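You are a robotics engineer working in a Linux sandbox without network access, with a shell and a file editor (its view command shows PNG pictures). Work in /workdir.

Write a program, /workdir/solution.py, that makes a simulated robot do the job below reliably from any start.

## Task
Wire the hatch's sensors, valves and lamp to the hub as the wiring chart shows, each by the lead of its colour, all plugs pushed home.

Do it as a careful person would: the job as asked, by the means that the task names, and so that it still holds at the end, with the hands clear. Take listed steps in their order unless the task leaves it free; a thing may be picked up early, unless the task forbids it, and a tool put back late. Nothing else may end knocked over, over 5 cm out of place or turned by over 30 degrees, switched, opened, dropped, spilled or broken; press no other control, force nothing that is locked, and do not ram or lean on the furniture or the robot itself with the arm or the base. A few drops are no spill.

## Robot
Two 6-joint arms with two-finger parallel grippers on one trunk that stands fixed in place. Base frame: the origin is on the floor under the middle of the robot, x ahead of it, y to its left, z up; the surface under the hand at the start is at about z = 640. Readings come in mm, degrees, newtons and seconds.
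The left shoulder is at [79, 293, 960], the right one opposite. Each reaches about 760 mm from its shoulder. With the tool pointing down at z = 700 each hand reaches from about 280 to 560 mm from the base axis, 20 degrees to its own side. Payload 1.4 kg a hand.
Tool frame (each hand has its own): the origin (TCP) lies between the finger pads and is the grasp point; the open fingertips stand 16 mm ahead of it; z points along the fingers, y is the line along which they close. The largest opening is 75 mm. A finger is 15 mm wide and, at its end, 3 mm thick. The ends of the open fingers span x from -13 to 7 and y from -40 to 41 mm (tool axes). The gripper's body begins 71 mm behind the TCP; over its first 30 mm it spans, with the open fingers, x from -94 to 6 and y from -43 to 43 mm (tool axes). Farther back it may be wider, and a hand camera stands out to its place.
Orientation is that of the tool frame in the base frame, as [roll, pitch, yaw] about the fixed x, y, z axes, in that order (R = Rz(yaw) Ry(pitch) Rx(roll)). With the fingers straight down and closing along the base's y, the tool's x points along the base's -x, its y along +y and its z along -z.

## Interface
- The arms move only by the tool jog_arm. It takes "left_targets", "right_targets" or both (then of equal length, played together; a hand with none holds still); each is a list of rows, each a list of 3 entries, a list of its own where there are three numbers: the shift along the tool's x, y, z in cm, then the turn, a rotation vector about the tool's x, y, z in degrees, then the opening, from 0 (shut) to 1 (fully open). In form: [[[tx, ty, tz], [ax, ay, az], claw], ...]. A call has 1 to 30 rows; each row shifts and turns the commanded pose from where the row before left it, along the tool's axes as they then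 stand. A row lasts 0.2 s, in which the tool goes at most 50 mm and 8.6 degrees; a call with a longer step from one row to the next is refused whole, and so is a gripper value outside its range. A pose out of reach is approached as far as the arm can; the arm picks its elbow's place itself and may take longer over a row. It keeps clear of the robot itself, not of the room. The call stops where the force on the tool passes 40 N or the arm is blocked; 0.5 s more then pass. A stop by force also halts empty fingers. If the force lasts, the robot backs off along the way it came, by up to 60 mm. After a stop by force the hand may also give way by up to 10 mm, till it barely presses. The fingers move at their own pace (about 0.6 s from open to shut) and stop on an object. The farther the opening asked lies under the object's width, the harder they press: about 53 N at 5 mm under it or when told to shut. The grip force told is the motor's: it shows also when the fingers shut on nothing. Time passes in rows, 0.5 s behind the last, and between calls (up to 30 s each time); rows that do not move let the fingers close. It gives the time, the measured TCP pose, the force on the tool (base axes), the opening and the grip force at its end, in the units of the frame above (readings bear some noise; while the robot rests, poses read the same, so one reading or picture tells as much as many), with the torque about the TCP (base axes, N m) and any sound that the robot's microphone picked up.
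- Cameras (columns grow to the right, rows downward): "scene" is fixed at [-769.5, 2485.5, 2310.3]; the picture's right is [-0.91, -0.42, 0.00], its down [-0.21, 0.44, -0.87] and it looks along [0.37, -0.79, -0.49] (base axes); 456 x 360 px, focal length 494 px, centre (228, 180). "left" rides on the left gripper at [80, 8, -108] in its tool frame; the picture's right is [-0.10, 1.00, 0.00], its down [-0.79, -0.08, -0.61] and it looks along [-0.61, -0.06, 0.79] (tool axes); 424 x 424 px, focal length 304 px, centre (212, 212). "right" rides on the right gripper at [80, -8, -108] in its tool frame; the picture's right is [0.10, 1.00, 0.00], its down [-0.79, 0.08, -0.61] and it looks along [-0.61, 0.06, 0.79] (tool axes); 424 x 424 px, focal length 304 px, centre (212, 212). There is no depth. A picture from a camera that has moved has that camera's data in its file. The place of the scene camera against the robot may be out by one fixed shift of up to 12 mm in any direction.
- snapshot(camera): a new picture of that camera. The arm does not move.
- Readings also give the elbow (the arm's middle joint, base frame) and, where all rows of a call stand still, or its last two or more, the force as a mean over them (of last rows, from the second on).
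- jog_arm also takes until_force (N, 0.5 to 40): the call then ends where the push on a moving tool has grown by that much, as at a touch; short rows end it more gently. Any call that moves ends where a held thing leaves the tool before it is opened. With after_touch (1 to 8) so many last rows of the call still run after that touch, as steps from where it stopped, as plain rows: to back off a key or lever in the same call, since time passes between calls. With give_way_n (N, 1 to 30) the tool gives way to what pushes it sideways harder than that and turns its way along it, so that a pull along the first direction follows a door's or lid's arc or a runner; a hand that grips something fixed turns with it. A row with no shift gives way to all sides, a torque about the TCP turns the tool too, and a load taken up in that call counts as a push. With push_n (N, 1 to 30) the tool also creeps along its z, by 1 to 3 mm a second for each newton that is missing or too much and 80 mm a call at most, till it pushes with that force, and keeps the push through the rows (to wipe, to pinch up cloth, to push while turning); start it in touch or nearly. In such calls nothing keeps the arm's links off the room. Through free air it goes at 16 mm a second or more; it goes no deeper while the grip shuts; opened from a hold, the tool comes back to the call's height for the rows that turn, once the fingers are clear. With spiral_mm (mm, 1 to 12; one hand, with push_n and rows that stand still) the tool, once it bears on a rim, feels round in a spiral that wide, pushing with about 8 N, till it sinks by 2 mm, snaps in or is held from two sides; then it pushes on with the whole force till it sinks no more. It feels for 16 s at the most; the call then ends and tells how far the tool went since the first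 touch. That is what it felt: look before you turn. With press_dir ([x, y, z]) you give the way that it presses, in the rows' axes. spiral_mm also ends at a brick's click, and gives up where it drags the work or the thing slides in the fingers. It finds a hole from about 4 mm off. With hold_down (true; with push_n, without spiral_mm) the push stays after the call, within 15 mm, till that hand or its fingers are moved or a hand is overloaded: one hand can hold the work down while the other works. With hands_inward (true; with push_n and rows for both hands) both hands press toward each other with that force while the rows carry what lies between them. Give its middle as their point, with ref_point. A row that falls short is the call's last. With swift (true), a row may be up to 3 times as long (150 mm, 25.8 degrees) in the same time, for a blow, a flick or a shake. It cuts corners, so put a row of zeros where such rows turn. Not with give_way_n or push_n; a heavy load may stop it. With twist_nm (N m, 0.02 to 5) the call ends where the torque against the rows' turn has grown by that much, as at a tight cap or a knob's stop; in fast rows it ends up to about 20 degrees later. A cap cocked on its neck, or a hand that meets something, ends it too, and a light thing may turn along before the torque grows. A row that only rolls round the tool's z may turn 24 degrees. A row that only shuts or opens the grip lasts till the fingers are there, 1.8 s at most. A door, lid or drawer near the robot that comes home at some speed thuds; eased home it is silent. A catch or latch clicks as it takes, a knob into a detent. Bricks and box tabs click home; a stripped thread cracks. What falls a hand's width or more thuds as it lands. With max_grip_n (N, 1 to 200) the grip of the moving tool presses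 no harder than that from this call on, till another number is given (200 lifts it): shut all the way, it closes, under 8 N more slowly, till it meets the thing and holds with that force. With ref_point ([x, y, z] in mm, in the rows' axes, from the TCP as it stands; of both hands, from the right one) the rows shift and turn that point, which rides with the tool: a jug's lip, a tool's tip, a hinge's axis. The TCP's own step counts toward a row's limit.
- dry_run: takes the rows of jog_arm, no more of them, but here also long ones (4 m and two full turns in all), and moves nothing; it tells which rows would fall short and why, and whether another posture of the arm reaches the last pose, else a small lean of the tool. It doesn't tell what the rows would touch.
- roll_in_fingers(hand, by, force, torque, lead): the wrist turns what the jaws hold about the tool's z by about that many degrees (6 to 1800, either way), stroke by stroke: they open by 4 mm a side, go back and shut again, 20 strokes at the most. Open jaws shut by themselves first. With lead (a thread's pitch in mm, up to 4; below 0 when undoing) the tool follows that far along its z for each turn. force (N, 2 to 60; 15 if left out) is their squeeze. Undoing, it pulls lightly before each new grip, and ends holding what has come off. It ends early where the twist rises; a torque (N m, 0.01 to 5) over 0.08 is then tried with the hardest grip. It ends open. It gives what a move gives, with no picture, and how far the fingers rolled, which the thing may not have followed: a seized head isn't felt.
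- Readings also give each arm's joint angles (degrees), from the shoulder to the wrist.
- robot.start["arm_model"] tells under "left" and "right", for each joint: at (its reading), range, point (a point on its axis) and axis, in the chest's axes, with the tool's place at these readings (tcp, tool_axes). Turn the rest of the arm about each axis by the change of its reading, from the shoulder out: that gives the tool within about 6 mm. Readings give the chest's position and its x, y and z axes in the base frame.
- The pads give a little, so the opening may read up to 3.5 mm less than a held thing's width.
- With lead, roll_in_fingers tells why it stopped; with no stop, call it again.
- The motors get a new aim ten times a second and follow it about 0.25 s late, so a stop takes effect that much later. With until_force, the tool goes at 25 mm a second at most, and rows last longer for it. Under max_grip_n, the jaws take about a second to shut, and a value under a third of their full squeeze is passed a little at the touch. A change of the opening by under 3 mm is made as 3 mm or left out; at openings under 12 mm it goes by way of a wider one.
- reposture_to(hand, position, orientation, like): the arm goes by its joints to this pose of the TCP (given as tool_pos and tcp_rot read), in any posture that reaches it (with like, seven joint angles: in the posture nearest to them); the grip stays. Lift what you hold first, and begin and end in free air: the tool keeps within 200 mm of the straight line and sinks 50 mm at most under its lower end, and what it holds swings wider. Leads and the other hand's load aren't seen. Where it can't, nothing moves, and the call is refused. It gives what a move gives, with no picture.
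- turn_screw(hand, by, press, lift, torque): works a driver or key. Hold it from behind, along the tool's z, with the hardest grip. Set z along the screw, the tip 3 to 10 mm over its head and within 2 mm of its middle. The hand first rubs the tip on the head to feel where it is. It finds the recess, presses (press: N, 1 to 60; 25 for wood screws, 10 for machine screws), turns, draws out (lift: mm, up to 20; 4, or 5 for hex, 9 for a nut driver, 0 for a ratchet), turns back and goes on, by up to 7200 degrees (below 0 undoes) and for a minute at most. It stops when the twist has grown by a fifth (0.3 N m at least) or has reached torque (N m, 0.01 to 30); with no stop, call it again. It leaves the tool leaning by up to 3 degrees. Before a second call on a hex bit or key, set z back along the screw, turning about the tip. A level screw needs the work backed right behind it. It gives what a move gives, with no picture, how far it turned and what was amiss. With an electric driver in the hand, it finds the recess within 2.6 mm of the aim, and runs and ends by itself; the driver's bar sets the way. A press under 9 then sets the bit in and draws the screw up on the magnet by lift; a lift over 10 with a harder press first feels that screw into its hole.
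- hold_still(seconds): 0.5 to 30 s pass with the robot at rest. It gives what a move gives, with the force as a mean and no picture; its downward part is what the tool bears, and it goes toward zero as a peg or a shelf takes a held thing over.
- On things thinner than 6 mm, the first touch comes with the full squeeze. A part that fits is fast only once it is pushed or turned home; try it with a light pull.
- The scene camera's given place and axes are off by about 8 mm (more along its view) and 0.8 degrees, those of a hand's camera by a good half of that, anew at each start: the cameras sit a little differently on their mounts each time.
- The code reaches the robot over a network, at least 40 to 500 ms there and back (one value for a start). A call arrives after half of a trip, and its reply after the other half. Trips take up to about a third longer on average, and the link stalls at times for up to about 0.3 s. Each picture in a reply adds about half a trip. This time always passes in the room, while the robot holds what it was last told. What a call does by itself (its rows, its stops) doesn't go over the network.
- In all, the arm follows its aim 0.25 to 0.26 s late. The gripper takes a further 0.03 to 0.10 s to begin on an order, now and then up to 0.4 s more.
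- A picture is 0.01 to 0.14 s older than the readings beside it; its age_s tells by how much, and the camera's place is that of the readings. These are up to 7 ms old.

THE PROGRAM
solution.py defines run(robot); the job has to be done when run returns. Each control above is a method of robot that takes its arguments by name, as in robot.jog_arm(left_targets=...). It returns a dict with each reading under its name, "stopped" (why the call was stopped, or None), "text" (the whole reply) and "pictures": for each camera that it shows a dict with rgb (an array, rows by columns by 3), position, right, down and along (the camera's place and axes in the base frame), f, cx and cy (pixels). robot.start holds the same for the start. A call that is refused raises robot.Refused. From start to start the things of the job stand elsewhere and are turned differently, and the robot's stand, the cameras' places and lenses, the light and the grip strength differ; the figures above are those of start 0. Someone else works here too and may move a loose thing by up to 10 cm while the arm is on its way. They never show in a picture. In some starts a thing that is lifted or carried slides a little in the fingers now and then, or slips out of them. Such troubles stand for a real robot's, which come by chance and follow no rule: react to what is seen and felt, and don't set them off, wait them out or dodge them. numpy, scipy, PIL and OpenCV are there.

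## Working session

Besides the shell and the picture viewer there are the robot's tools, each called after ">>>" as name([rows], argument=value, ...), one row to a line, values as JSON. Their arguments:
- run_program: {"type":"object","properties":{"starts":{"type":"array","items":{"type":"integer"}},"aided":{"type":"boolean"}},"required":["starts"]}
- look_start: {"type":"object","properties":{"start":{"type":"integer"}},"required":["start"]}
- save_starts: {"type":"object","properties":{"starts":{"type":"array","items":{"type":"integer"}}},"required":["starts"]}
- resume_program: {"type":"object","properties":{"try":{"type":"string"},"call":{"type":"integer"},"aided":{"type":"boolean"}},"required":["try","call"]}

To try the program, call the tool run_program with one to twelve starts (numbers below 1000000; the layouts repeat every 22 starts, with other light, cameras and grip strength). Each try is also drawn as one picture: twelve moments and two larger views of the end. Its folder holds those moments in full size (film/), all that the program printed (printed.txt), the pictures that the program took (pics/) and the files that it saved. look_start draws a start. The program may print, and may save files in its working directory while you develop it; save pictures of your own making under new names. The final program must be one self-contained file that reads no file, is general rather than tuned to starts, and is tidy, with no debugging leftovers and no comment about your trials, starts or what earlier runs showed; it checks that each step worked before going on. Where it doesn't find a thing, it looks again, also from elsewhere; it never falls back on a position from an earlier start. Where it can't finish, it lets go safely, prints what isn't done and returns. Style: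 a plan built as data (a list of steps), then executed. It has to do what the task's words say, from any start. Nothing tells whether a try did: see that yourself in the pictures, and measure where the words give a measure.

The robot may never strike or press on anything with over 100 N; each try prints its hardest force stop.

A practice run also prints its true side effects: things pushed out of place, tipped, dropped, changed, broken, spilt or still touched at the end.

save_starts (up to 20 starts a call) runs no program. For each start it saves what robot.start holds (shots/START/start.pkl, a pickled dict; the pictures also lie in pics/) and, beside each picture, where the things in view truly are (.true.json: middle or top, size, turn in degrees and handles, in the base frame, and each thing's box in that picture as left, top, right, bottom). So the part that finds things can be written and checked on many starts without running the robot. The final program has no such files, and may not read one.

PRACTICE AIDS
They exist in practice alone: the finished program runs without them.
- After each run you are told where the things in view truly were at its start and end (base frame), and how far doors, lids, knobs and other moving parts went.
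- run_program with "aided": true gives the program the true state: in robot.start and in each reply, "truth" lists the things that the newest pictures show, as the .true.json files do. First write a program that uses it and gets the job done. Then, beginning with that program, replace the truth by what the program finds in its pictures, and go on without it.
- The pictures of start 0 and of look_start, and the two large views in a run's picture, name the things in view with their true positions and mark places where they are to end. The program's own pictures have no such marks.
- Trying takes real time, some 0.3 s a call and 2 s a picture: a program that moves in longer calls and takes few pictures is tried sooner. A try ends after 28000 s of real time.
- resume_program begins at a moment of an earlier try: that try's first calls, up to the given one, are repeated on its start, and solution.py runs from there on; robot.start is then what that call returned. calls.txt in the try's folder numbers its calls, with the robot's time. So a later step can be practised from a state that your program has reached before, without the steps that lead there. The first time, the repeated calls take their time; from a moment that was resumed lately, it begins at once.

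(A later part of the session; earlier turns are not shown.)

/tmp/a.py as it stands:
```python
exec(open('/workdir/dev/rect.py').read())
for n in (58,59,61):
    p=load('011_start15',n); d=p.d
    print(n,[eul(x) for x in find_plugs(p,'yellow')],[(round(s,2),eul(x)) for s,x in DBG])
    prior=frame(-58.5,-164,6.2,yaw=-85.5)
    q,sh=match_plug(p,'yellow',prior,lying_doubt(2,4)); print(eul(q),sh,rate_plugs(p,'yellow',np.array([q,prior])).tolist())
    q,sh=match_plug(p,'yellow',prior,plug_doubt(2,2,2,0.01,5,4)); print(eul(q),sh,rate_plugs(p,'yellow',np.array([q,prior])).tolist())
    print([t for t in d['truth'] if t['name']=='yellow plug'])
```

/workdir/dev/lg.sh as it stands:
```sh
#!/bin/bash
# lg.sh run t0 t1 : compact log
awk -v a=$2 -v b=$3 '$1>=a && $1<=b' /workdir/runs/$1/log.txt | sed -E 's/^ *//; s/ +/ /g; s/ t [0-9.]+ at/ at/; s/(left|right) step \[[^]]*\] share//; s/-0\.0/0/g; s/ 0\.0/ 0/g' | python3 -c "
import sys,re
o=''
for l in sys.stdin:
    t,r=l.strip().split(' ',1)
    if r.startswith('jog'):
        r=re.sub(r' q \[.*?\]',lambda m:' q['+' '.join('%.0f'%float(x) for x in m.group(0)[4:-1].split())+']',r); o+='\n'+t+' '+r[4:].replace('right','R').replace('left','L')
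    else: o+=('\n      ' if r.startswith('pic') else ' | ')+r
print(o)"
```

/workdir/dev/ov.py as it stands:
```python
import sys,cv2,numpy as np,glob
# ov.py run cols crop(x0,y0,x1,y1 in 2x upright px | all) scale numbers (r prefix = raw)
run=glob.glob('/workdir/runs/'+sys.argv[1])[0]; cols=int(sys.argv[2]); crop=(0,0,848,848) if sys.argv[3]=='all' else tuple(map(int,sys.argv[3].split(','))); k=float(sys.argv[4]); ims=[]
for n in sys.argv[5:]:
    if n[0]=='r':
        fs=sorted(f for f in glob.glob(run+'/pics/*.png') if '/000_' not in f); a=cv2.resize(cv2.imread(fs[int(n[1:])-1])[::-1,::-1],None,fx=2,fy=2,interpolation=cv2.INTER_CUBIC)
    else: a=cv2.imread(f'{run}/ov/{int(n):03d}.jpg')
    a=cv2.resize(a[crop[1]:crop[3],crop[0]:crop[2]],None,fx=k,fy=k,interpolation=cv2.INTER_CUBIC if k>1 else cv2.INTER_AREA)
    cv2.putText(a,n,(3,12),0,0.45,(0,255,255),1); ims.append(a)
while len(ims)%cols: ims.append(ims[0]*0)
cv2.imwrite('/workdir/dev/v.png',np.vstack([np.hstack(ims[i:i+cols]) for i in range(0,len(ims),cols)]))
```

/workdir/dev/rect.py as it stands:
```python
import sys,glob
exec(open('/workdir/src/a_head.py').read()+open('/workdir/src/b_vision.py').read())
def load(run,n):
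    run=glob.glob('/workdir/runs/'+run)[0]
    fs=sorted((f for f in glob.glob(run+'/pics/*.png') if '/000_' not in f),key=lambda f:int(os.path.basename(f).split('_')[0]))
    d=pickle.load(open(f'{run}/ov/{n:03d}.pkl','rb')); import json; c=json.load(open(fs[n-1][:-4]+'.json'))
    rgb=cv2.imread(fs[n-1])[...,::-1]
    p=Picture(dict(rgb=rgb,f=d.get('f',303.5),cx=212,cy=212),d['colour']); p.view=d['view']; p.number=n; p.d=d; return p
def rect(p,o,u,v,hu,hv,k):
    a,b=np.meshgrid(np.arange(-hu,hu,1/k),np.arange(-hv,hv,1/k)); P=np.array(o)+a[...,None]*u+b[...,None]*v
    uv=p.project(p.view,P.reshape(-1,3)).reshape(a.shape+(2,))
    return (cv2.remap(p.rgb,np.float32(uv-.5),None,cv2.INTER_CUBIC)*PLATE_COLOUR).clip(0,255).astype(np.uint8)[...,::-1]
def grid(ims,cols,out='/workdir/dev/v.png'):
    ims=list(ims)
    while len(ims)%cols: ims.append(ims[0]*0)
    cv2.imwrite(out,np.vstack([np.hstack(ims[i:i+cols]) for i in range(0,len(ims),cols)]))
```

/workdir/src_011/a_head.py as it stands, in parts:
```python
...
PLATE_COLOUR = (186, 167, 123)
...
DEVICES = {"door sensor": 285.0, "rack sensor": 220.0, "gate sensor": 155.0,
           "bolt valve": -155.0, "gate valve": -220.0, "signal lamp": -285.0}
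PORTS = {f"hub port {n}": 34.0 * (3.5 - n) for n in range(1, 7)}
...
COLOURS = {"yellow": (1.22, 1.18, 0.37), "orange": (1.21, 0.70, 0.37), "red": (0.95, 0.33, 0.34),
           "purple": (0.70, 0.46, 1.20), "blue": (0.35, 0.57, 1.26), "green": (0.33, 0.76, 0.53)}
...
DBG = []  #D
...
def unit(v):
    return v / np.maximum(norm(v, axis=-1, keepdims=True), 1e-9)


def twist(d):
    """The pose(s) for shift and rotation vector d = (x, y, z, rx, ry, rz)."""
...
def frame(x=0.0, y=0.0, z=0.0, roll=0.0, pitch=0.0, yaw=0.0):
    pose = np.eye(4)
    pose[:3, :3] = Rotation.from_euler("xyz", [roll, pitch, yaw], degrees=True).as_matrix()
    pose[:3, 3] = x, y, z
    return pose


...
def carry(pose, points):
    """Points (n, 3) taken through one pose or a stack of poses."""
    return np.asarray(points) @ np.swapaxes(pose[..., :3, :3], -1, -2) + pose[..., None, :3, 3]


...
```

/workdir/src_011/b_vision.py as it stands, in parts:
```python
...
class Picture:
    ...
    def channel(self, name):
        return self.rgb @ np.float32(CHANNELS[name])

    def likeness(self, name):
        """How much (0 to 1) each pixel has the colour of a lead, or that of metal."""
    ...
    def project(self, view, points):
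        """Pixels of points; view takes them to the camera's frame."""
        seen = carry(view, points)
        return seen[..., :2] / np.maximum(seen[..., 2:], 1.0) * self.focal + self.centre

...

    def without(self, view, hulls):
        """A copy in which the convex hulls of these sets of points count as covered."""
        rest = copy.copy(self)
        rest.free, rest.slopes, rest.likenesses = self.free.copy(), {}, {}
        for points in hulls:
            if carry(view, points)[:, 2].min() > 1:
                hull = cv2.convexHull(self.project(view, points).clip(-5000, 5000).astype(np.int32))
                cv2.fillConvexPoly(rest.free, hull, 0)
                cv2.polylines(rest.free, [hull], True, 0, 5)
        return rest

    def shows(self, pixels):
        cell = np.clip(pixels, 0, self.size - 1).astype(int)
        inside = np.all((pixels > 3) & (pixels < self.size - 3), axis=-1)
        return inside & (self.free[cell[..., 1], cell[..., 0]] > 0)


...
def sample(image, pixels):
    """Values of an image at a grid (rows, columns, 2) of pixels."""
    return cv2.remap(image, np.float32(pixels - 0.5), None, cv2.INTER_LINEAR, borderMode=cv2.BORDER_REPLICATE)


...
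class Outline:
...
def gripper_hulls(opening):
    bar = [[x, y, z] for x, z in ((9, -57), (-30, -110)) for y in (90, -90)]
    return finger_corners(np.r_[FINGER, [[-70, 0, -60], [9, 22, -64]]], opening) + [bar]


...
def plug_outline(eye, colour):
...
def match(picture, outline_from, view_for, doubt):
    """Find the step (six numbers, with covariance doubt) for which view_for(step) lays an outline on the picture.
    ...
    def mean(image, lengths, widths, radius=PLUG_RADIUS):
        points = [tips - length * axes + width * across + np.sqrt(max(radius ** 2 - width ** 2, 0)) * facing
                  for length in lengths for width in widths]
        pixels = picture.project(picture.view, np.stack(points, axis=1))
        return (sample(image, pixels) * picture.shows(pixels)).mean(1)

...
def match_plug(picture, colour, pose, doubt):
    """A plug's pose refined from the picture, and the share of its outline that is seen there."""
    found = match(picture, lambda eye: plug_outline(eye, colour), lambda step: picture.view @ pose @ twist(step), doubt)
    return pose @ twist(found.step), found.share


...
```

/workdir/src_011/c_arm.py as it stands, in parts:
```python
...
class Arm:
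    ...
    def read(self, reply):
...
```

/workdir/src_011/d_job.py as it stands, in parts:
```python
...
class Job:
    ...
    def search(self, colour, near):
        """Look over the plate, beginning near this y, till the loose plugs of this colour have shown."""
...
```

```bash
cd /workdir && python3 - <<'E'
import re
s=open('src/b_vision.py').read()
s=s.replace('''    def without(self, view, hulls):
        """A copy in which the convex hulls of these sets of points count as covered."""
        rest = copy.copy(self)
        rest.free, rest.slopes, rest.likenesses = self.free.copy(), {}, {}
        for points in hulls:
            if carry(view, points)[:, 2].min() > 1:
                hull = cv2.convexHull(self.project(view, points).clip(-5000, 5000).astype(np.int32))
                cv2.fillConvexPoly(rest.free, hull, 0)
                cv2.polylines(rest.free, [hull], True, 0, 5)
        return rest
''','''    def covered(self, mask):
        """A copy in which the pixels of a mask, and those next to them, count as hidden."""
        rest = copy.copy(self)
        rest.free = self.free & (cv2.dilate(mask, cv2.getStructuringElement(cv2.MORPH_ELLIPSE, (7, 7))) == 0)
        rest.slopes, rest.likenesses = {}, {}
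        return rest

    def without(self, view, hulls):
        """A copy in which the convex hulls of these sets of points count as hidden."""
        mask = np.zeros_like(self.free)
        for points in hulls:
            if carry(view, points)[:, 2].min() > 1:
                cv2.fillConvexPoly(mask, cv2.convexHull(self.project(view, points).clip(-5000, 5000).astype(np.int32)), 1)
        return self.covered(mask)

    def without_other_leads(self, colour):
        mask = np.uint8(sum(self.likeness(other) for other in COLOURS if other != colour) > 0.8)
        return self.covered(cv2.morphologyEx(mask, cv2.MORPH_OPEN, np.ones((4, 4))))
''')
s=s.replace('''    found = match(picture, lambda eye: plug_outline(eye, colour), lambda step: picture.view @ pose @ twist(step), doubt)
    return pose @ twist(found.step), found.share
''','''    found = match(picture.without_other_leads(colour), lambda eye: plug_outline(eye, colour),
                  lambda step: picture.view @ pose @ twist(step), doubt)
    return pose @ twist(found.step), found.share * min(found.count / 24, 1)
''')
open('src/b_vision.py','w').write(s)
E
python3 /tmp/a.py | grep -v name | cut -c1-200
cat > dev/cmpv.py <<'E'
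# compare plug finder old/new on hover pictures and held matches
import sys,re
old={}; exec(open('/workdir/dev/rect.py').read().replace('/src/','/src_011/'),old)
new={}; exec(open('/workdir/dev/rect.py').read(),new)
import numpy as np,glob
A=[];H=[]
for run in sys.argv[1:]:
    L=open(f'/workdir/runs/{run}/log.txt').read().split('\n'); want=None
    for i,l in enumerate(L):
        m=re.search(r'(CHOSE|RELAY) (\w+)',l)
        if m: want=col=m.group(2); firstheld=True
        m=re.search(r' pic (\d+)',l)
        if m: n=int(m.group(1))
        if m and want:
            want=None
            try: r=[]; [ (e['find_plugs'](e['load'](run,n),col), r.append(list(e['DBG']))) for e in (old,new)]
            except FileNotFoundError: continue
            sc=[x[0][0] if x else 0 for x in r]; A.append(sc)
            d=np.abs(new['untwist'](np.linalg.inv(r[0][0][1])@r[1][0][1])).max() if all(sc) else 0
            if abs(sc[0]-sc[1])>0.1 or d>2 or 0<sc[1]<.55: print(run,n,col,np.round(sc,2).tolist(),round(d,1))
        if ' held ' in l and firstheld:
            firstheld=False; r=[]
            for e in (old,new):
                p=e['load'](run,n); pose=np.linalg.inv(p.view)@np.linalg.inv(p.d['mount'])@p.d['held']
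                r.append(e['match_plug'](p,col,pose,e['plug_doubt'](0.7,0.5,0.5,0.01,0.6,0.6)))
            d=np.abs(new['untwist'](np.linalg.inv(r[0][0])@r[1][0])).max(); H.append((r[0][1],r[1][1],d))
            if d>0.4 or abs(r[0][1]-r[1][1])>.1: print('held',run,n,col,np.round(H[-1],2).tolist())
print(np.mean(A,0).tolist(),np.mean(H,0).tolist())
E
python3 dev/cmpv.py 011_start{0,2,3,4,6,7,10}
```

```text
58 [array([ -58.6, -163.8,    6.2,    0.0,   -0.0,  -85.8])] [(np.float64(0.84), array([ -58.6, -163.8,    6.2,    0.0,   -0.0,  -85.8]))]
[ -58.7 -163.8    6.2    0.0   -0.0  -86.0] 0.95 [0.8849129676818848, 0.8961260318756104]
[ -58.8 -164.0    7.4    0.0   -2.8  -86.2] 0.975 [0.9038989543914795, 0.8961260318756104]
59 [array([ -59.4, -162.7,    6.2,    0.0,    0.0,  -86.3])] [(np.float64(0.67), array([ -59.4, -162.7,    6.2,    0.0,    0.0,  -86.3]))]
[ -59.3 -162.7    6.2   -0.0    0.0  -86.1] 1.0 [0.6962318420410156, 0.6339783668518066]
[ -59.1 -163.7    5.3   -0.0    0.1  -86.0] 0.96 [0.7028437852859497, 0.6339783668518066]
61 [array([ -59.4, -162.9,    6.2,    0.0,    0.0,  -86.5])] [(np.float64(0.71), array([ -59.4, -162.9,    6.2,    0.0,    0.0,  -86.5]))]
[ -59.3 -162.9    6.2   -0.0    0.0  -86.3] 1.0 [0.7077046632766724, 0.6650675535202026]
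[ -59.3 -163.9    5.4   -0.0    0.0  -86.3] 1.0 [0.7159761190414429, 0.6650675535202026]
011_start2 93 red [0.86, 0.98] 0.3
011_start7 44 purple [0.61, 0.82] 0.2
011_start7 52 purple [0.47, 0.54] 0.1
[0.7459653337390291, 0.7521817782219544] [0.8267441860465119, 0.8267441860465119, 1.6328108355635136e-14]
```

```bash
cd /workdir && awk '$1>=307 && $1<=500' runs/011_start7/log.txt | grep -E "pic|NOTE|CHOSE" | sed -E 's/ (left|right) step.*//; s/ +/ /g' | cut -c1-40 | tr '\n' ';'; python3 dev/ov.py 011_start7 4 224,348,624,848 0.75 40 42 43 44 48 52 54 55 && echo ok
```

```text
 307 CHOSE purple hub port 3 left [-5.6 ; 312 pic 44; 312 NOTE clutter [59.3]; 312 NOTE aside [-15.0 -32.0] 239.24; 315 pic 45; 318 pic 46; 342 pic 47; 343 CHOSE purple hub port 3 left [28.6 ; 345 pic 48; 346 NOTE clutter [27.1]; 346 NOTE aside [-15.0 -14.0] 10.26; 350 pic 49; 357 pic 50; 382 pic 51; 383 CHOSE purple hub port 3 left [38.9 ; 387 pic 52; 388 NOTE clutter [41.5]; 388 NOTE aside [-15.0 -14.0] 10.26; 394 pic 53; 402 pic 54; 429 pic 55; 434 pic 56; 439 pic 57; 440 CHOSE purple hub port 3 left [47.7 ; 444 pic 58; 444 NOTE clutter [96.6]; 449 pic 59; 456 pic 60; 483 pic 61; 489 pic 62; 494 pic 63;ok
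```

View /workdir/dev/v.png

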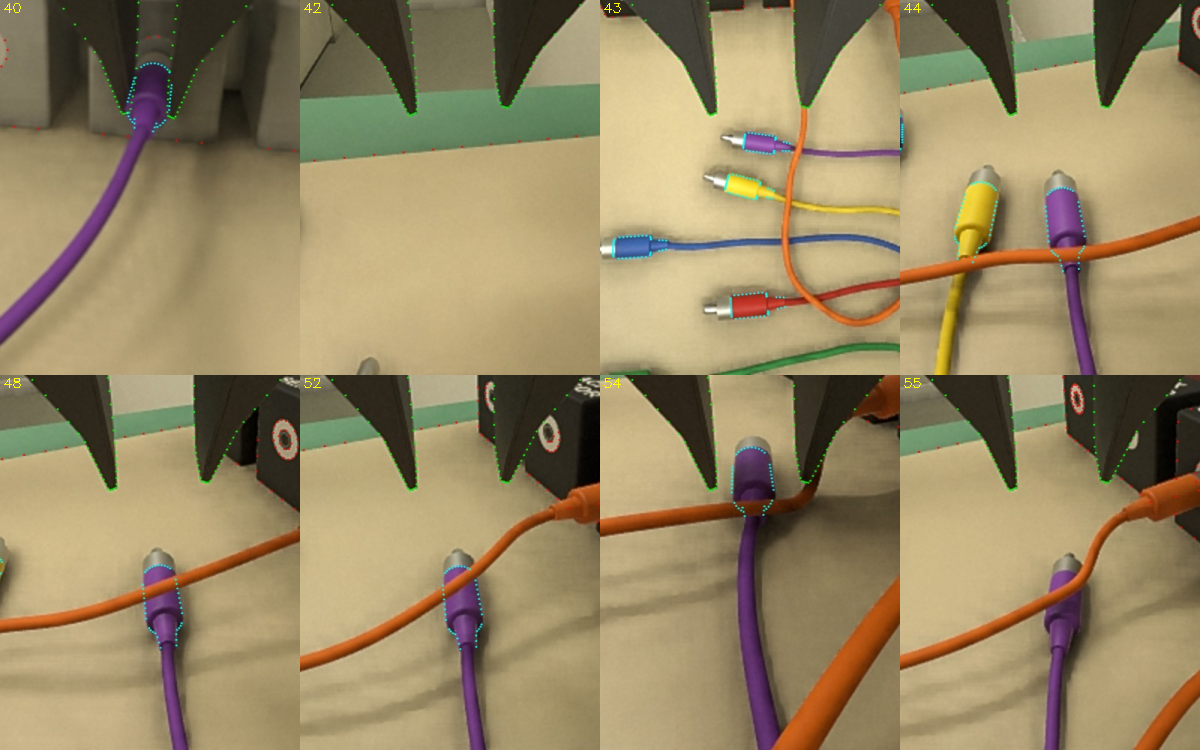

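```bash
cd /workdir && dev/lg.sh 011_start10 682 735 | sed -E 's/ lag \[[^]]*\]//' | cut -c1-210; echo; dev/lg.sh 011_start0 560 615 | sed -E 's/ lag \[[^]]*\]//' | grep -E "pic|52\." | cut -c1-210
```

```text
 | CHOSE blue hub port 6 right [-74.4 275.3 6.2 0 0 85.8] turn -10
688 215 R 22 at [-76.4 237.4 65.1 0 -29.3 75.2] q[58 79 37 34 81 -14] F [-1.2 -1.7 0.9] w 26.20 00
      pic 75  0.92 n 25
693 217 R 4 at [-79.1 239.6 28.4 -0.1 -29.4 76.8] q[58 85 33 32 80 -15] F [-1.1 -1.8 0.7] w 26.20 0.10
      pic 76  0.94 n 18 | plug [-75.5 275.9 6.3 0 0 86.8] 0.80 hand [-0.9 0.4 11.2 0 0.6 -10.0]
696 219 R 4 at [-76.7 243.4 19.9 -0.3 -30.7 77.1] q[58 87 33 30 80 -15] F [-3.7 -5.9 2.7] w 26.20 0.10
      pic 77  0.94 n 17 | plug [-75.2 275.4 6.2 0 0 85.4] 0.88 hand [3.9 -1.3 4.5 -0.3 -0.6 -8.6]
702 221 R 2 at [-76.5 243.7 20.3 -0.3 -30.9 77.0] q[58 86 34 29 79 -15] F [1.3 1.7 3.1] w 10.60 50.60
722 222 R 19 at [41.5 -87.2 49.2 -1.7 -26.9 1.7] q[27 54 96 6 102 23] F [-3.1 -0.4 1.5] w 10.60 49.70
729 223 R 5 at [55.2 -86.5 49.4 -1.0 -28.1 1.0] q[26 55 93 5 101 23] F [-3.1 -1.6 2.0] w 10.60 50.10
      pic 78  0.97 n 107 | held [-3.8 0.1 -4.3 0 0.2 0.6] 0.82 wide [-0.3 0.3 -0.3 0 1.3 0.6] 0.82 | TROUBLE the blue plug has shifted in the fingers

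      pic 73  0.78 n 50
      pic 74  0.84 n 32 | plug [-72.8 -236.1 6.2 0 0 -89.7] 1.00 hand [1.2 -0.3 14.1 -0.1 0 4.9]
      pic 75  0.88 n 25 | plug [-73.0 -235.6 5.6 0 0 -89.6] 0.93 hand [2.0 -2.0 1.5 -0.3 -0.2 4.8]
577 212 R 2 at [-74.9 -203.0 16.8 -0.2 -30.3 -84.9] q[20 49 122 21 118 109] F [-0.2 -0.2 2.9] w 11.50 52.90
598 213 R 19 at [37.2 -158.4 46.7 -1.1 -26.7 1.2] q[16 46 114 -5 98 15] F [-2.0 0.2 1.8] w 11.50 52.80
604 214 R 5 at [52.4 -155.7 47.2 -0.7 -28.2 0.9] q[16 48 112 -6 97 14] F [-2.6 -0.5 1.9] w 11.50 53.10
      pic 76  0.97 n 108 | held [-1.6 0.1 -0.7 0 -0.4 -0.1] 0.88 wide [-0.4 0 0.6 0 -0.8 0] 0.85 | miss [-29.5 0.7 3.4 -0.5 1.4 0.5]
613 216 R 6 at [60.0 -155.4 44.1 -0.6 -28.5 0.4] q[16 49 110 -6 98 15] F [-0.9 0.3 1.8] w 11.50 52.80
      pic 77  0.96 n 98 | held [-1.7 0.1 -0.7 0 -0.4 -0.1] 0.82 wide [-0.8 -0.1 1.1 0 -1.4 0.1] 0.93 | miss [-20.9 -0.1 -0.3 -0.5 1.0 0.1]
```

```bash
cd /workdir && grep -h " dry " runs/011_*/log.txt runs/010_*/log.txt | sed -E 's/^ *[0-9]+ //; s/[0-9.]+/N/g' | cut -c1-170 | sort | uniq -c | sort -rn | head -8; awk '$1>=1700 && $1<=1960' runs/011_start13/log.txt | grep -vE " dry | pic " | sed -E 's/ lag \[[^]]*\]//; s/ +/ /g; s/ t [0-9.]+ at//; s/ F \[[^]]*\]//' | cut -c1-180 | awk 'NR<=14 || NR>38' | head -34; grep " dry " runs/011_start13/log.txt | sed -n '1p;20p;60p'
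```

```text
     66 dry left left hand would fall short: row N, N, N (row N: the arm would meet the robot's body; short by N mm and N degrees; another posture of the arm reaches the last pos
     54 dry left left hand would fall short: row N, N (row N: the arm would meet the robot's body; short by N mm and N degrees; another posture of the arm reaches the last pose)
     14 dry right right hand would fall short: row N (row N: the arm would meet the robot's body; short by N mm and N degrees; another posture of the arm reaches the last pose)
     14 dry left left hand would fall short: row N, N, N, N (row N: the arm would meet the robot's body; short by N mm and N degrees; another posture of the arm reaches the last 
     13 dry right right hand would fall short: row N, N, N (row N: the arm would meet the robot's body; short by N mm and N degrees; another posture of the arm reaches the last p
      4 dry right right hand would fall short: row N, N, N, N (row N: the arm would meet the robot's body; short by N mm and N degrees; another posture of the arm reaches the las
      4 dry left left hand would fall short: row N, N, N, N, N (row N: the arm would meet the robot's body; short by N mm and N degrees; another posture of the arm reaches the la
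      2 dry right right hand would fall short: row N, N, N, N, N, N (row N: the arm would meet the robot's body; short by N mm and N degrees; another posture of the arm reaches t
1702 jog 636 left 9 [-98.0 384.8 243.0 -2.4 0.0 8.7] q [-22.6 11.0 112.1 56.3 90.8 -21.7] w 26.50 0.00 
1721 RELAY green hub port 4 right [-145.6 -229.6 6.2 -0.0 -0.0 -91.1] turn 15 False [25.8 -149.0 6.2 0.0 0.0 -75.0]
1724 jog 675 right 15 [-148.0 -197.0 66.9 -0.5 0.0 -75.9] q [27.8 23.8 157.8 0.1 91.7 107.0] w 25.80 0.10 
1728 jog 677 right 12 [-49.9 -439.6 247.6 0.0 -0.9 0.8] q [-22.5 10.5 112.6 55.9 90.7 -20.0] w 25.80 0.10 
1731 CHOSE green hub port 4 left [-146.6 -170.4 6.2 -0.0 0.0 -100.2] turn 10
1735 jog 683 left 19 [-142.3 -135.5 98.2 -0.2 -29.3 -89.2] q [67.4 38.4 111.4 1.6 79.0 -26.3] w 26.50 0.00 {'left hand out of reach, approached as far as the arm can': "row 16 (row
1735 TROUBLE the left arm stopped: out of reach
1738 CHOSE green hub port 4 left [-146.6 -170.4 6.2 -0.0 0.0 -100.2] turn 15
1740 jog 691 left 6 [-144.0 -136.3 69.8 0.0 -30.8 -86.6] q [67.9 42.5 113.9 -7.2 80.1 -23.2] w 26.50 0.10 
1756 jog 708 left 16 [-88.7 384.2 238.6 -4.2 -1.4 7.2] q [-23.0 12.3 111.2 55.2 88.7 -23.5] w 26.50 0.10 
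1756 RELAY green hub port 4 right [-150.1 -191.8 6.2 0.0 0.0 -98.1] turn 0 False [-10.2 -129.0 6.2 0.0 0.0 -75.0]
1759 jog 710 right 15 [-147.6 -165.4 64.1 0.5 0.2 81.3] q [53.9 31.7 138.8 9.4 89.9 -24.1] w 25.80 0.10 
1763 jog 712 right 12 [-48.5 -441.6 250.4 -0.1 -1.1 4.4] q [-22.3 10.3 112.1 56.4 90.7 -23.4] w 25.80 0.10 
1765 CHOSE green hub port 4 left [-141.6 -180.8 6.2 0.0 0.0 -99.7] turn 5
1905 jog 841 left 7 [-86.7 384.8 239.9 -3.8 -0.1 8.5] q [-22.2 13.6 109.6 56.4 89.8 -21.5] w 26.50 0.10 
1908 jog 843 right 12 [-69.5 -186.0 132.6 -0.5 19.7 -20.1] q [18.9 36.6 111.4 47.7 77.7 42.7] w 25.80 0.10 
1912 jog 845 right 9 [-36.4 -448.9 250.1 1.2 -1.6 3.0] q [-22.8 10.5 110.9 58.0 89.8 -20.4] w 25.80 0.10 
1925 RELAY green hub port 4 right [-149.3 -193.4 6.2 -0.0 -0.0 -97.8] turn 0 False [-10.2 -189.0 6.2 0.0 0.0 -75.0]
1928 jog 861 right 15 [-149.6 -167.7 69.7 0.5 0.3 81.2] q [53.3 31.8 134.9 14.6 90.8 -22.5] w 25.80 0.00 
1929 NOTE clutter [1.7]
1931 jog 863 right 5 [-148.0 -164.1 27.8 0.2 0.0 82.8] q [53.8 41.7 133.7 5.6 91.1 -23.5] w 25.80 0.00 
1932 plug [-152.2 -188.2 7.0 -0.0 0.1 -97.4] 0.97 hand [2.4 1.0 11.3 -0.1 0.1 0.2]
1936 jog 865 right 4 [-147.4 -162.0 17.0 -0.2 0.4 83.2] q [54.4 44.5 132.5 4.2 91.6 -23.4] w 25.80 0.00 
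1937 plug [-152.2 -188.5 7.8 -0.0 0.2 -97.6] 1.00 hand [0.0 1.4 -0.1 0.3 -0.4 0.8]
1942 jog 867 right 2 [-146.6 -160.7 16.6 -0.2 0.4 83.2] q [54.3 44.7 132.0 4.4 91.6 -23.5] w 11.10 52.30 
1956 jog 868 right 14 [-18.4 -169.1 32.6 0.1 0.6 104.1] q [37.4 47.6 114.9 18.3 91.8 -61.3] w 11.10 51.80 
1693 dry left left hand would fall short: row 5, 6, 7 (row 5: the arm would meet the robot's body; short by 6.0 mm and 1.0 degrees; another posture of the arm reaches the last pose)
1705 dry left left hand would fall short: row 7, 8 (row 7: the arm would meet the robot's body; short by 93.0 mm and 0.0 degrees; another posture of the arm reaches the last pose)
1737 dry left left hand would fall short: row 3, 4 (row 3: the arm would meet the robot's body; short by 32.0 mm and 0.0 degrees; another posture of the arm reaches the last pose)
```

```bash
cd /workdir && python3 - <<'E'
import glob,json,re,numpy as np
o={}
for d in sorted(glob.glob('shots/*'),key=lambda d:int(d.split('/')[1])):
    T={}
    for f in glob.glob(d+'/pics/*.true.json'):
        j=json.load(open(f)); j=j if isinstance(j,list) else j.get('things',j)
        for t in j: T[t['name']]=t
    n=int(d.split('/')[1])%22
    if 'purple lead' in T and n not in o:
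        c=np.array(T['purple lead']['corners']); v=c[0]-c[1]; yaw=np.degrees(np.arctan2(-v[0],v[1])); c=np.array(T['purple lead']['centre'][:2])-35*v[:2]/np.linalg.norm(v)
        o[n]='%d:(%.0f,%.0f|%.0f)'%(n,*c,yaw)
print(' '.join(o[k] for k in sorted(o)))
for r in (0,2,3,4,6,10,15):
    S=[(int(m.group(1)),np.array(m.group(2).split(),float),float(m.group(3)),int(m.group(4))) for m in re.finditer(r'pic (\d+) \w+ step \[(.*?)\] share (\S+) n (\d+)\n(?!.*\n.*ENTRY)',open(f'runs/011_start{r}/log.txt').read())]
    S=[s for s in S if s[0]>12]; d=np.array([np.linalg.norm(s[1][:3]) for s in S])
    print(r,np.percentile(d,[50,90,99]).round(1),[(s[0],s[1][:3].tolist(),s[3]) for s,x in zip(S,d) if x>3.5],'low',[(s[0],s[2],s[3]) for s in S if s[2]<0.65 and s[3]>0])
E
```

```text
0:(nan,nan|-0) 1:(410,-33|-2) 2:(nan,nan|-0) 3:(414,-197|-3) 4:(371,-128|-3) 5:(450,-185|-2) 6:(nan,nan|-0) 7:(nan,nan|-0) 8:(nan,nan|-0) 9:(nan,nan|-0) 10:(nan,nan|-0) 11:(nan,nan|-0) 12:(nan,nan|-0) 13:(356,20|-2) 14:(370,-141|-4) 15:(nan,nan|-0) 16:(368,-62|-4) 17:(nan,nan|-0) 18:(nan,nan|-0) 19:(nan,nan|-0)
0 [1.  3.7 4.9] [(32, [1.0, -1.6, 3.1], 145), (107, [3.7, 1.3, -2.1], 101), (108, [3.9, 1.3, -2.6], 99), (109, [3.8, 1.2, -2.3], 97), (111, [4.3, -0.3, -1.6], 126), (125, [0.2, -4.4, -0.3], 19), (127, [3.8, 1.3, -2.4], 88), (128, [3.3, 0.9, -2.4], 89), (129, [3.0, 0.6, -2.0], 86), (131, [4.6, 0.7, -1.2], 122), (133, [3.7, 0.3, -1.6], 129), (134, [4.7, 0.3, -1.4], 129), (135, [4.5, -0.4, 0.4], 95)] low [(97, 0.24, 37), (105, 0.63, 19), (106, 0.63, 19), (123, 0.57, 21), (124, 0.48, 23)]
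2 [1.5 4.1 6.2] [(55, [3.7, -0.3, -1.2], 95), (92, [3.6, 0.5, 0.6], 118), (100, [3.5, 1.0, -1.8], 85), (101, [3.2, 0.8, -2.1], 91), (102, [3.3, 1.0, -2.3], 95), (103, [6.7, 1.6, -2.5], 109), (104, [4.6, 0.6, -1.7], 134), (108, [4.0, 0.0, -1.9], 81), (109, [3.3, -0.2, -1.8], 75), (111, [5.9, 0.7, -1.8], 74), (112, [4.2, -1.0, -0.4], 101), (113, [0.7, -3.7, 0.4], 20), (117, [3.2, 0.9, -1.8], 84), (118, [3.0, 0.9, -1.8], 87), (119, [3.1, 0.9, -1.9], 86), (121, [4.7, -0.0, -1.2], 123), (122, [4.8, -0.2, -1.8], 138), (123, [5.1, 0.1, -1.2], 162), (124, [5.2, -1.5, 0.2], 152), (125, [4.8, 0.1, -0.6], 97)] low [(76, 0.63, 19), (90, 0.18, 38)]
3 [0.9 1.7 2.7] [(15, [4.4, 0.4, 1.9], 129)] low []
4 [1.3 3.3 5.3] [(15, [5.4, 0.3, 3.2], 123), (57, [5.1, 1.2, -1.4], 99), (67, [3.1, -1.5, -0.9], 139), (97, [0.8, 3.5, -0.5], 21), (114, [4.0, -0.7, -1.9], 70), (115, [3.5, -0.5, -2.0], 74), (116, [3.3, -0.7, -2.1], 74), (118, [3.6, -1.6, -1.1], 96), (132, [4.1, -0.7, -1.6], 130), (133, [3.6, -0.3, -1.1], 144)] low [(78, 0.56, 16), (101, 0.63, 19), (113, 0.58, 12), (120, 0.61, 28)]
6 [1.4 3.8 5.5] [(26, [2.4, 2.6, 0.8], 56), (85, [3.2, -1.3, -0.8], 100), (96, [3.5, 0.8, -0.3], 117), (104, [5.0, 0.2, -2.3], 92), (105, [4.0, 0.3, -2.2], 90), (106, [3.2, 0.1, -2.0], 91), (108, [3.5, -0.9, -0.8], 121), (115, [5.4, 0.9, -0.2], 78), (121, [3.8, -0.1, -2.0], 99), (122, [3.5, -0.4, -1.8], 87), (123, [3.4, -0.2, -2.2], 86), (125, [5.0, 1.5, -1.5], 119), (126, [4.4, 1.0, -0.1], 126), (127, [5.2, -0.5, -1.4], 147), (128, [5.3, -0.5, -1.3], 140), (129, [5.6, 0.1, -0.9], 100)] low [(94, 0.19, 31), (117, 0.57, 21), (118, 0.48, 21), (119, 0.39, 18), (120, 0.44, 18)]
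10 [1.3 4.3 5.2] [(25, [3.2, -1.7, 2.4], 147), (97, [3.3, 1.3, -0.2], 124), (105, [3.7, 1.3, -2.1], 89), (106, [3.8, 1.3, -2.3], 97), (107, [3.5, 0.3, -2.2], 98), (109, [4.4, -0.9, -1.6], 124), (119, [0.0, -5.4, -0.3], 21), (120, [0.1, -3.7, -0.1], 18), (122, [3.7, 1.0, -2.5], 92), (123, [4.1, 0.3, -2.4], 88), (124, [3.7, 0.6, -2.6], 93), (126, [4.2, 2.1, -1.4], 114), (127, [3.1, 2.3, -0.3], 110), (128, [3.9, 0.4, -1.5], 146), (129, [4.9, 0.8, -1.4], 138), (130, [5.2, -0.3, -0.1], 95)] low [(95, 0.24, 33), (103, 0.6, 20), (118, 0.6, 20), (130, 0.63, 95)]
15 [0.7 1.4 3. ] [(13, [5.5, -2.4, 2.0], 131)] low []<stdin>:10: RuntimeWarning: invalid value encountered in divide
```

```bash
cd /workdir && cat > /tmp/a.py <<'E'
exec(open('/workdir/dev/rect.py').read())
ims=[]
for s in (0,3,7,13):
    for n in (11,12):
        p=load(f'011_start{s}',n); ims.append(np.ascontiguousarray((p.rgb*PLATE_COLOUR).clip(0,255).astype(np.uint8)[::-1,::-1,::-1]))
grid(ims[::2]+ims[1::2],4)
E
python3 /tmp/a.py; grep -hE "pic 1[12] " runs/011_*/log.txt | awk '{print $3,$4,$(NF-2),$NF}' | tr '\n' ';'
```

```text
11 right 0.00 0;12 left 0.00 0;11 right 0.00 0;12 left 0.00 0;11 left 0.00 0;12 left 0.00 0;11 right 0.00 0;12 right 0.00 0;11 right 0.00 0;12 right 0.00 0;11 right 0.00 0;12 right 0.00 0;11 right 0.00 0;12 right 0.00 0;11 right 0.00 0;12 right 0.00 0;11 left 0.00 0;12 left 0.00 0;11 left 0.00 0;12 left 0.00 0;
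```

View /workdir/dev/v.png

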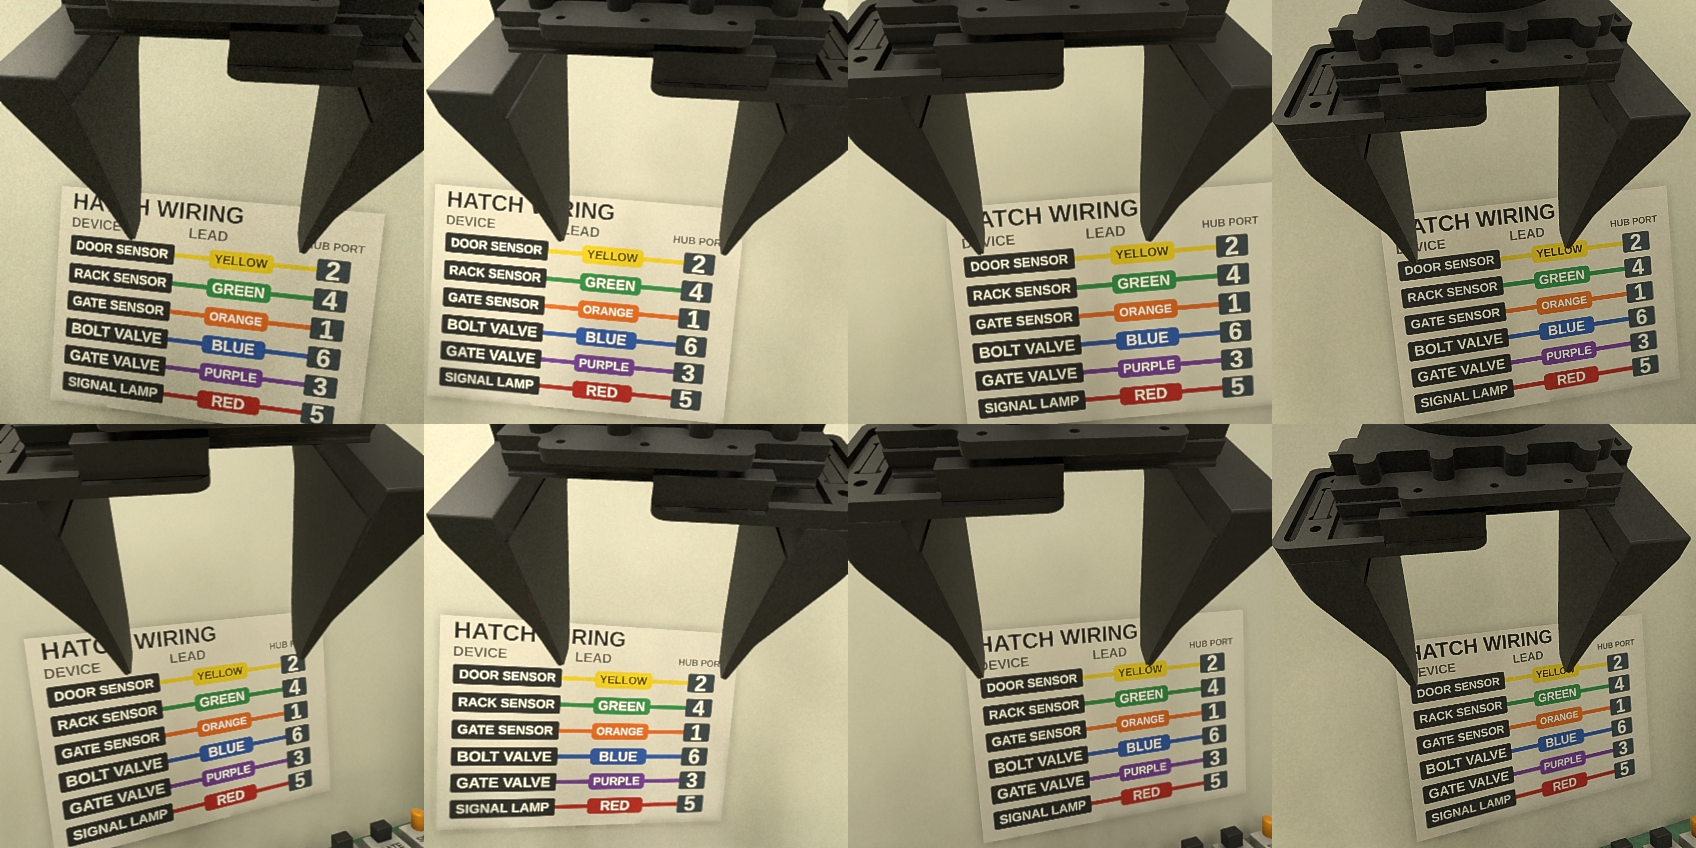

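```bash
cd /workdir && python3 -c "import cv2,PIL;print(cv2.__version__,PIL.__version__)" && cat >> src/b_vision.py <<'E'


# ---------------------------------------------------------------- reading the chart

# The wall behind the plate, in cells of one millimetre, as a reader sees it.
WALL = np.dstack(np.broadcast_arrays(220.0, np.arange(400, -400, -1), np.arange(440, 60, -1)[:, None]))


def word_shape(ink):
    """Ink cut to its bounds and brought to one size, as a vector of length 1."""
    left, top, width, height = cv2.boundingRect(np.uint8(ink > 0.5 * ink.max()))
    word = cv2.resize(np.float32(ink[top:top + height, left:left + width]), (40, 14), interpolation=cv2.INTER_AREA)
    word = cv2.GaussianBlur(word, (0, 0), 1.1)
    return unit((word - word.mean()).ravel())


def printed(word):
    return word_shape(cv2.putText(np.zeros((90, 400), np.uint8), word.upper(), (10, 70), cv2.FONT_HERSHEY_SIMPLEX, 2, 255, 7))


def words_in_box(light, box, count):
    """The shapes of the one or two light words in a dark box, which is given as a rotated rectangle."""
    centre, size, angle = box
    level = (angle + 45) % 90 - 45
    width, height = size if round((angle - level) / 90) % 2 == 0 else size[::-1]
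    grid = np.dstack(np.meshgrid(np.arange(2 - width / 2, width / 2 - 2, 0.5), np.arange(2 - height / 2, height / 2 - 2, 0.5)))
    patch = sample(light, grid @ frame(yaw=level)[:2, :2].T + centre + 0.5)
    ink = (patch - np.percentile(patch, 15)).clip(0)
    _, blots, bounds, _ = cv2.connectedComponentsWithStats(np.uint8(ink > 0.4 * np.percentile(ink, 98)))
    letters = np.flatnonzero((bounds[:, 1] < 0.4 * len(ink)) & (bounds[:, 1] + bounds[:, 3] > 0.6 * len(ink)))[1:]
    ink *= cv2.dilate(np.uint8(np.isin(blots, letters)), np.ones((3, 3)))
    inked = np.flatnonzero(ink.any(0))
    if len(inked) < 10 * count ** 2:
        return None
    if count == 1:
        return [word_shape(ink)]
    first, last = np.percentile(inked, [25, 75]).astype(int)
    space = first + gaussian_filter1d(ink.sum(0), 3)[first:last].argmin()
    return [word_shape(ink[:, :space]), word_shape(ink[:, space:])]


def read_rows(picture):
    """How well the chart's row of each colour reads as each device and as each port: two tables, 0 where unseen."""
    pixels = picture.project(picture.view, WALL)
    shown = picture.shows(pixels)
    light = sample(picture.channel("light"), pixels)
    paper = cv2.blur(cv2.dilate(light * shown, np.ones((41, 41))), (41, 41))
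    colours = [sample(picture.likeness(colour), pixels) * shown for colour in COLOURS]
    dark = np.uint8(shown & (light < 0.5 * paper) & (np.ptp(sample(picture.rgb, pixels), axis=2) < 0.25 * paper))
    cv2.drawContours(dark, cv2.findContours(dark, cv2.RETR_EXTERNAL, cv2.CHAIN_APPROX_SIMPLE)[0], -1, 1, cv2.FILLED)
    dark = cv2.morphologyEx(dark, cv2.MORPH_OPEN, np.ones((13, 5)))
    boxes = [cv2.minAreaRect(rim) for rim in cv2.findContours(dark, cv2.RETR_EXTERNAL, cv2.CHAIN_APPROX_SIMPLE)[0]]
    tables = np.zeros((2, len(COLOURS), len(DEVICES)))
    DBG[:] = light / paper, dark, sum(colours)  #D
    for row, likeness in enumerate(colours):
        _, cover, _, pill = cv2.minMaxLoc(cv2.blur(likeness, (71, 21)))
        for box in boxes if cover > 0.4 else []:
            across, down = np.subtract(box[0], pill)
            if 70 < abs(across) < 170 and abs(down) < 14 and 18 < min(box[1]) < 36:
                names = [name.split() for name in DEVICES] if across < 0 else [name.split()[-1:] for name in PORTS]
                words = words_in_box(light, box, len(names[0]))
                if words:
                    tables[int(across > 0), row] = [np.mean([shape @ printed(word) for shape, word in zip(words, name)])
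                                                    for name in names]
    return tables
E
cat > dev/chart.py <<'E'
exec(open('/workdir/dev/rect.py').read())
truth=[[0,2,5,4,3,1],[1,0,4,2,5,3]]; ims=[]
for run in sorted(glob.glob('/workdir/runs/%s_start*'%sys.argv[1])):
    for n in map(int,__import__('re').findall(r'CHART (\d+)',open(run+'/log.txt').read())):
        p=load(run[14:],n); p=p.without(inv(p.d['mount']),gripper_hulls(p.d['opening'])); t=time.time(); T=read_rows(p); t=time.time()-t
        o=''
        for k in (0,1):
            o+=' | '+' '.join('%2.0f/%3.0f'%(100*T[k,r,truth[k][r]],100*(T[k,r,truth[k][r]]-np.delete(T[k,r],truth[k][r]).max())) if T[k,r].any() else '  --  ' for r in range(6))
        print(run[23:].rjust(3),n,o)
        if run[23:]+':'+str(n) in sys.argv: ims.append(np.hstack([(x[60:,100:-100].clip(0,1)*255).astype(np.uint8) for x in DBG[:2]]))
print(t)
if ims: grid(ims,1)
E
python3 dev/chart.py 011 0:11 13:12
```

```text
4.12.0 12.3.0
  0 11  | 85/ 37 82/ 31 82/ 71 84/ 40 90/ 44 85/ 25 | 95/ 56 -6/-53   --   73/  9 94/ 27 76/ 44
  0 12  | 90/ 38 86/ 31 86/ 74 88/ 40 93/ 44 89/ 30 |   --   -3/-47   --   74/ 10   --   78/ 44
 10 11  | 76/ 32   --   83/ 70 81/ 38   --     --   |   --     --     --     --     --     --  
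 10 12  | 76/ 35   --   82/ 68 83/ 40   --     --   |   --     --     --     --     --     --  
 13 11  | 45/-11 87/ 34 83/ 68 86/ 36 93/ 44 88/ 28 | 94/ 56 -10/-51 83/ 13 76/ 18 92/ 28 68/ 35
 13 12  | 46/ -4 83/ 30 83/ 71 85/ 37 92/ 43 86/ 29 | 93/ 54  3/-43 79/ 12 78/ 20 94/ 30 74/ 40
 14 11  |   --   70/ 27 79/ 74 81/ 39 88/ 42 74/ 29 |   --     --     --     --     --     --  
 14 12  |   --   68/ 29 80/ 74 81/ 39 89/ 43 71/ 27 |   --     --     --     --     --     --  
 15 11  | 89/ 39 89/ 33 85/ 74 89/ 38   --     --   | 93/ 51 -7/-48   --   74/ 10 95/ 29 72/ 38
 15 12  | 94/ 38 89/ 32   --     --     --     --   | 90/ 55 -11/-52 80/ 16 78/ 17 96/ 31 73/ 38
  2 11  | 73/ 31 69/ 27 84/ 77 78/ 36 88/ 42 71/ 28 |   --   -5/-52   --   74/ 13 91/ 25 76/ 42
  2 12  | 71/ 29 68/ 28 82/ 75 80/ 40 90/ 43 73/ 29 |   --     --     --     --     --     --  
  3 11  | 89/ 36 79/ 30 85/ 78 84/ 39 90/ 42 82/ 25 | 92/ 61 -3/-46 89/ 17 75/ 12 95/ 28 71/ 39
  3 12  | 84/ 36 81/ 32 81/ 73 86/ 40 90/ 42 86/ 28 | 90/ 60  3/-46   --   73/  8   --   71/ 34
  4 11  |   --   72/ 29 82/ 76   --   88/ 39 81/ 28 |   --     --     --   79/ 20 94/ 29   --  
  4 12  | 78/ 33 75/ 29 82/ 75 79/ 37 88/ 41 81/ 29 |   --     --     --   77/ 14 95/ 27   --  
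  6 11  | 52/ 26 50/ 20 78/ 71 76/ 37 82/ 40 57/ 27 |   --     --     --     --     --     --  
  6 12  | 49/ 21   --   75/ 70 73/ 39 79/ 40   --   |   --     --     --     --     --     --  
  7 11  | 90/ 36 83/ 29 84/ 72 87/ 38   --     --   | 89/ 52 -13/-56 84/ 18 76/ 16 92/ 26 76/ 39
  7 12  | 86/ 36   --   85/ 74   --     --     --   | 92/ 55 -11/-54   --   75/ 17 93/ 31 79/ 45
0.13484954833984375<string>:620: RuntimeWarning: divide by zero encountered in divide
```

```bash
cd /workdir && python3 dev/chart.py 011 10:11 6:12 15:12 >/dev/null 2>&1 && echo ok
```

```text
ok
```

View /workdir/dev/v.png

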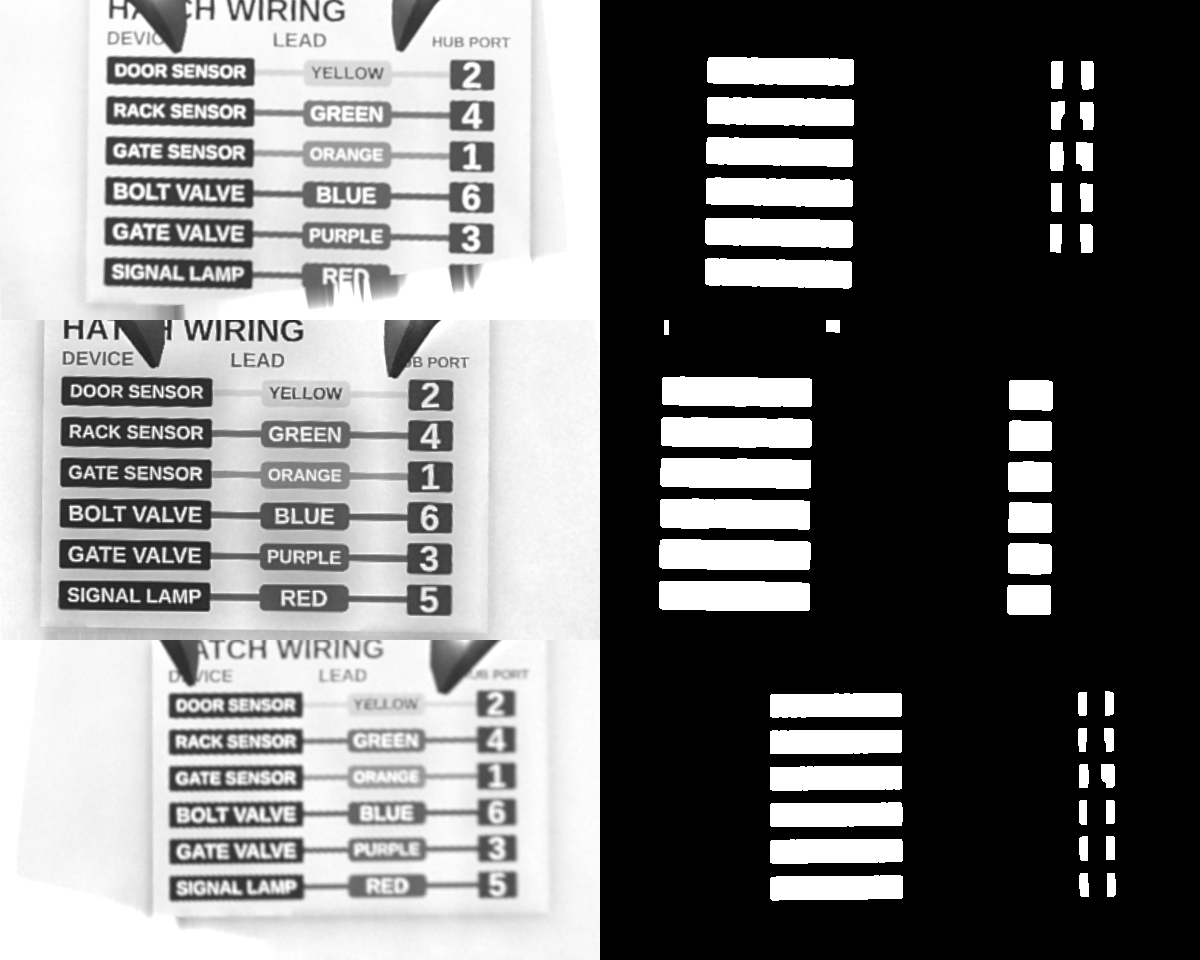

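```bash
cd /workdir && python3 - <<'E'
s=open('src/b_vision.py').read()
i=s.index('def word_shape'); 
s=s[:i]+'''def word_shape(ink):
    """Ink cut to its bounds and brought to one size, as a vector of length 1. A single sign keeps its proportions."""
    left, top, width, height = cv2.boundingRect(np.uint8(ink >= 0.5 * ink.max()))
    size = 40, 14
    if width < height:
        left, width, size = np.average(np.arange(ink.shape[1]), weights=ink.sum(0)) - height / 2, height, (14, 14)
    word = cv2.getRectSubPix(np.float32(ink), (width, height), (left + (width - 1) / 2, top + (height - 1) / 2))
    word = cv2.GaussianBlur(cv2.resize(word, size, interpolation=cv2.INTER_AREA), (0, 0), 1.0)
    return unit((word - word.mean()).ravel())


def printed(word):
    return word_shape(cv2.putText(np.zeros((90, 400), np.uint8), word.upper(), (30, 70), cv2.FONT_HERSHEY_SIMPLEX, 2, 255, 7))


def words_in_box(light, box, count):
    """The shapes of the one or two light words in a dark box, which is given as a rotated rectangle."""
    centre, size, angle = box
    level, half = (angle + 45) % 90 - 45, np.sort(size)[::-1] / 2 - [4, 1 + count]
    grid = np.dstack(np.meshgrid(*[np.arange(-reach, reach, 0.5) for reach in half]))
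    patch = sample(light, grid @ frame(yaw=level)[:2, :2].T + centre + 0.5)
    ink = (patch - np.percentile(patch, 20, axis=1, keepdims=True)).clip(0)
    if count == 1:
        return [word_shape(ink)]
    third = ink.shape[1] // 3
    space = third + gaussian_filter1d(ink.max(0), 2)[third:2 * third].argmin()
    return [word_shape(ink[:, :space]), word_shape(ink[:, space:])]


def read_rows(picture):
    """How well the chart's row of each colour reads as each device and as each port: two tables, 0 where unseen."""
    pixels = picture.project(picture.view, WALL)
    shown = picture.shows(pixels)
    light = sample(picture.channel("light"), pixels)
    paper = cv2.blur(cv2.dilate(light * shown, np.ones((41, 41))), (41, 41))
    dark = np.uint8(shown & (light < 0.5 * paper) & (np.ptp(sample(picture.rgb, pixels), axis=2) < 0.3 * paper))
    for operation, shape in ((cv2.MORPH_OPEN, (2, 2)), (cv2.MORPH_CLOSE, (1, 25)), (cv2.MORPH_OPEN, (15, 25))):
        dark = cv2.morphologyEx(dark, operation, np.ones(shape))
    boxes = [cv2.minAreaRect(rim) for rim in cv2.findContours(dark, cv2.RETR_EXTERNAL, cv2.CHAIN_APPROX_SIMPLE)[0]]
    tables = np.zeros((2, len(COLOURS), len(DEVICES)))
    DBG[:] = light / (paper + 1e-6), dark  #D
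    for row, colour in enumerate(COLOURS):
        _, cover, _, tag = cv2.minMaxLoc(cv2.blur(sample(picture.likeness(colour), pixels) * shown, (71, 21)))
        for box in boxes:
            across, down = np.subtract(box[0], tag)
            if cover > 0.4 and 70 < abs(across) < 220 and abs(down) < 14 and 18 < min(box[1]) < 40:
                names = [name.split() for name in DEVICES] if across < 0 else [name.split()[-1:] for name in PORTS]
                words = words_in_box(light, box, len(names[0]))
                tables[int(across > 0), row] = [np.mean([shape @ printed(word) for shape, word in zip(words, name)])
                                                for name in names]
    return tables
'''
s=s.replace("(cv2.MORPH_OPEN, (2, 2)), ","")
open('src/b_vision.py','w').write(s)
E
python3 dev/chart.py 011 0:11 13:12
```

```text
Traceback (most recent call last):
  File "/workdir/dev/chart.py", line 5, in <module>
    p=load(run[14:],n); p=p.without(inv(p.d['mount']),gripper_hulls(p.d['opening'])); t=time.time(); T=read_rows(p); t=time.time()-t
                                                                                                       ~~~~~~~~~^^^
  File "<string>", line 623, in read_rows
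ValueError: matmul: Input operand 1 has a mismatch in its core dimension 0, with gufunc signature (n?,k),(k,m?)->(n?,m?) (size 196 is different from 560)
```

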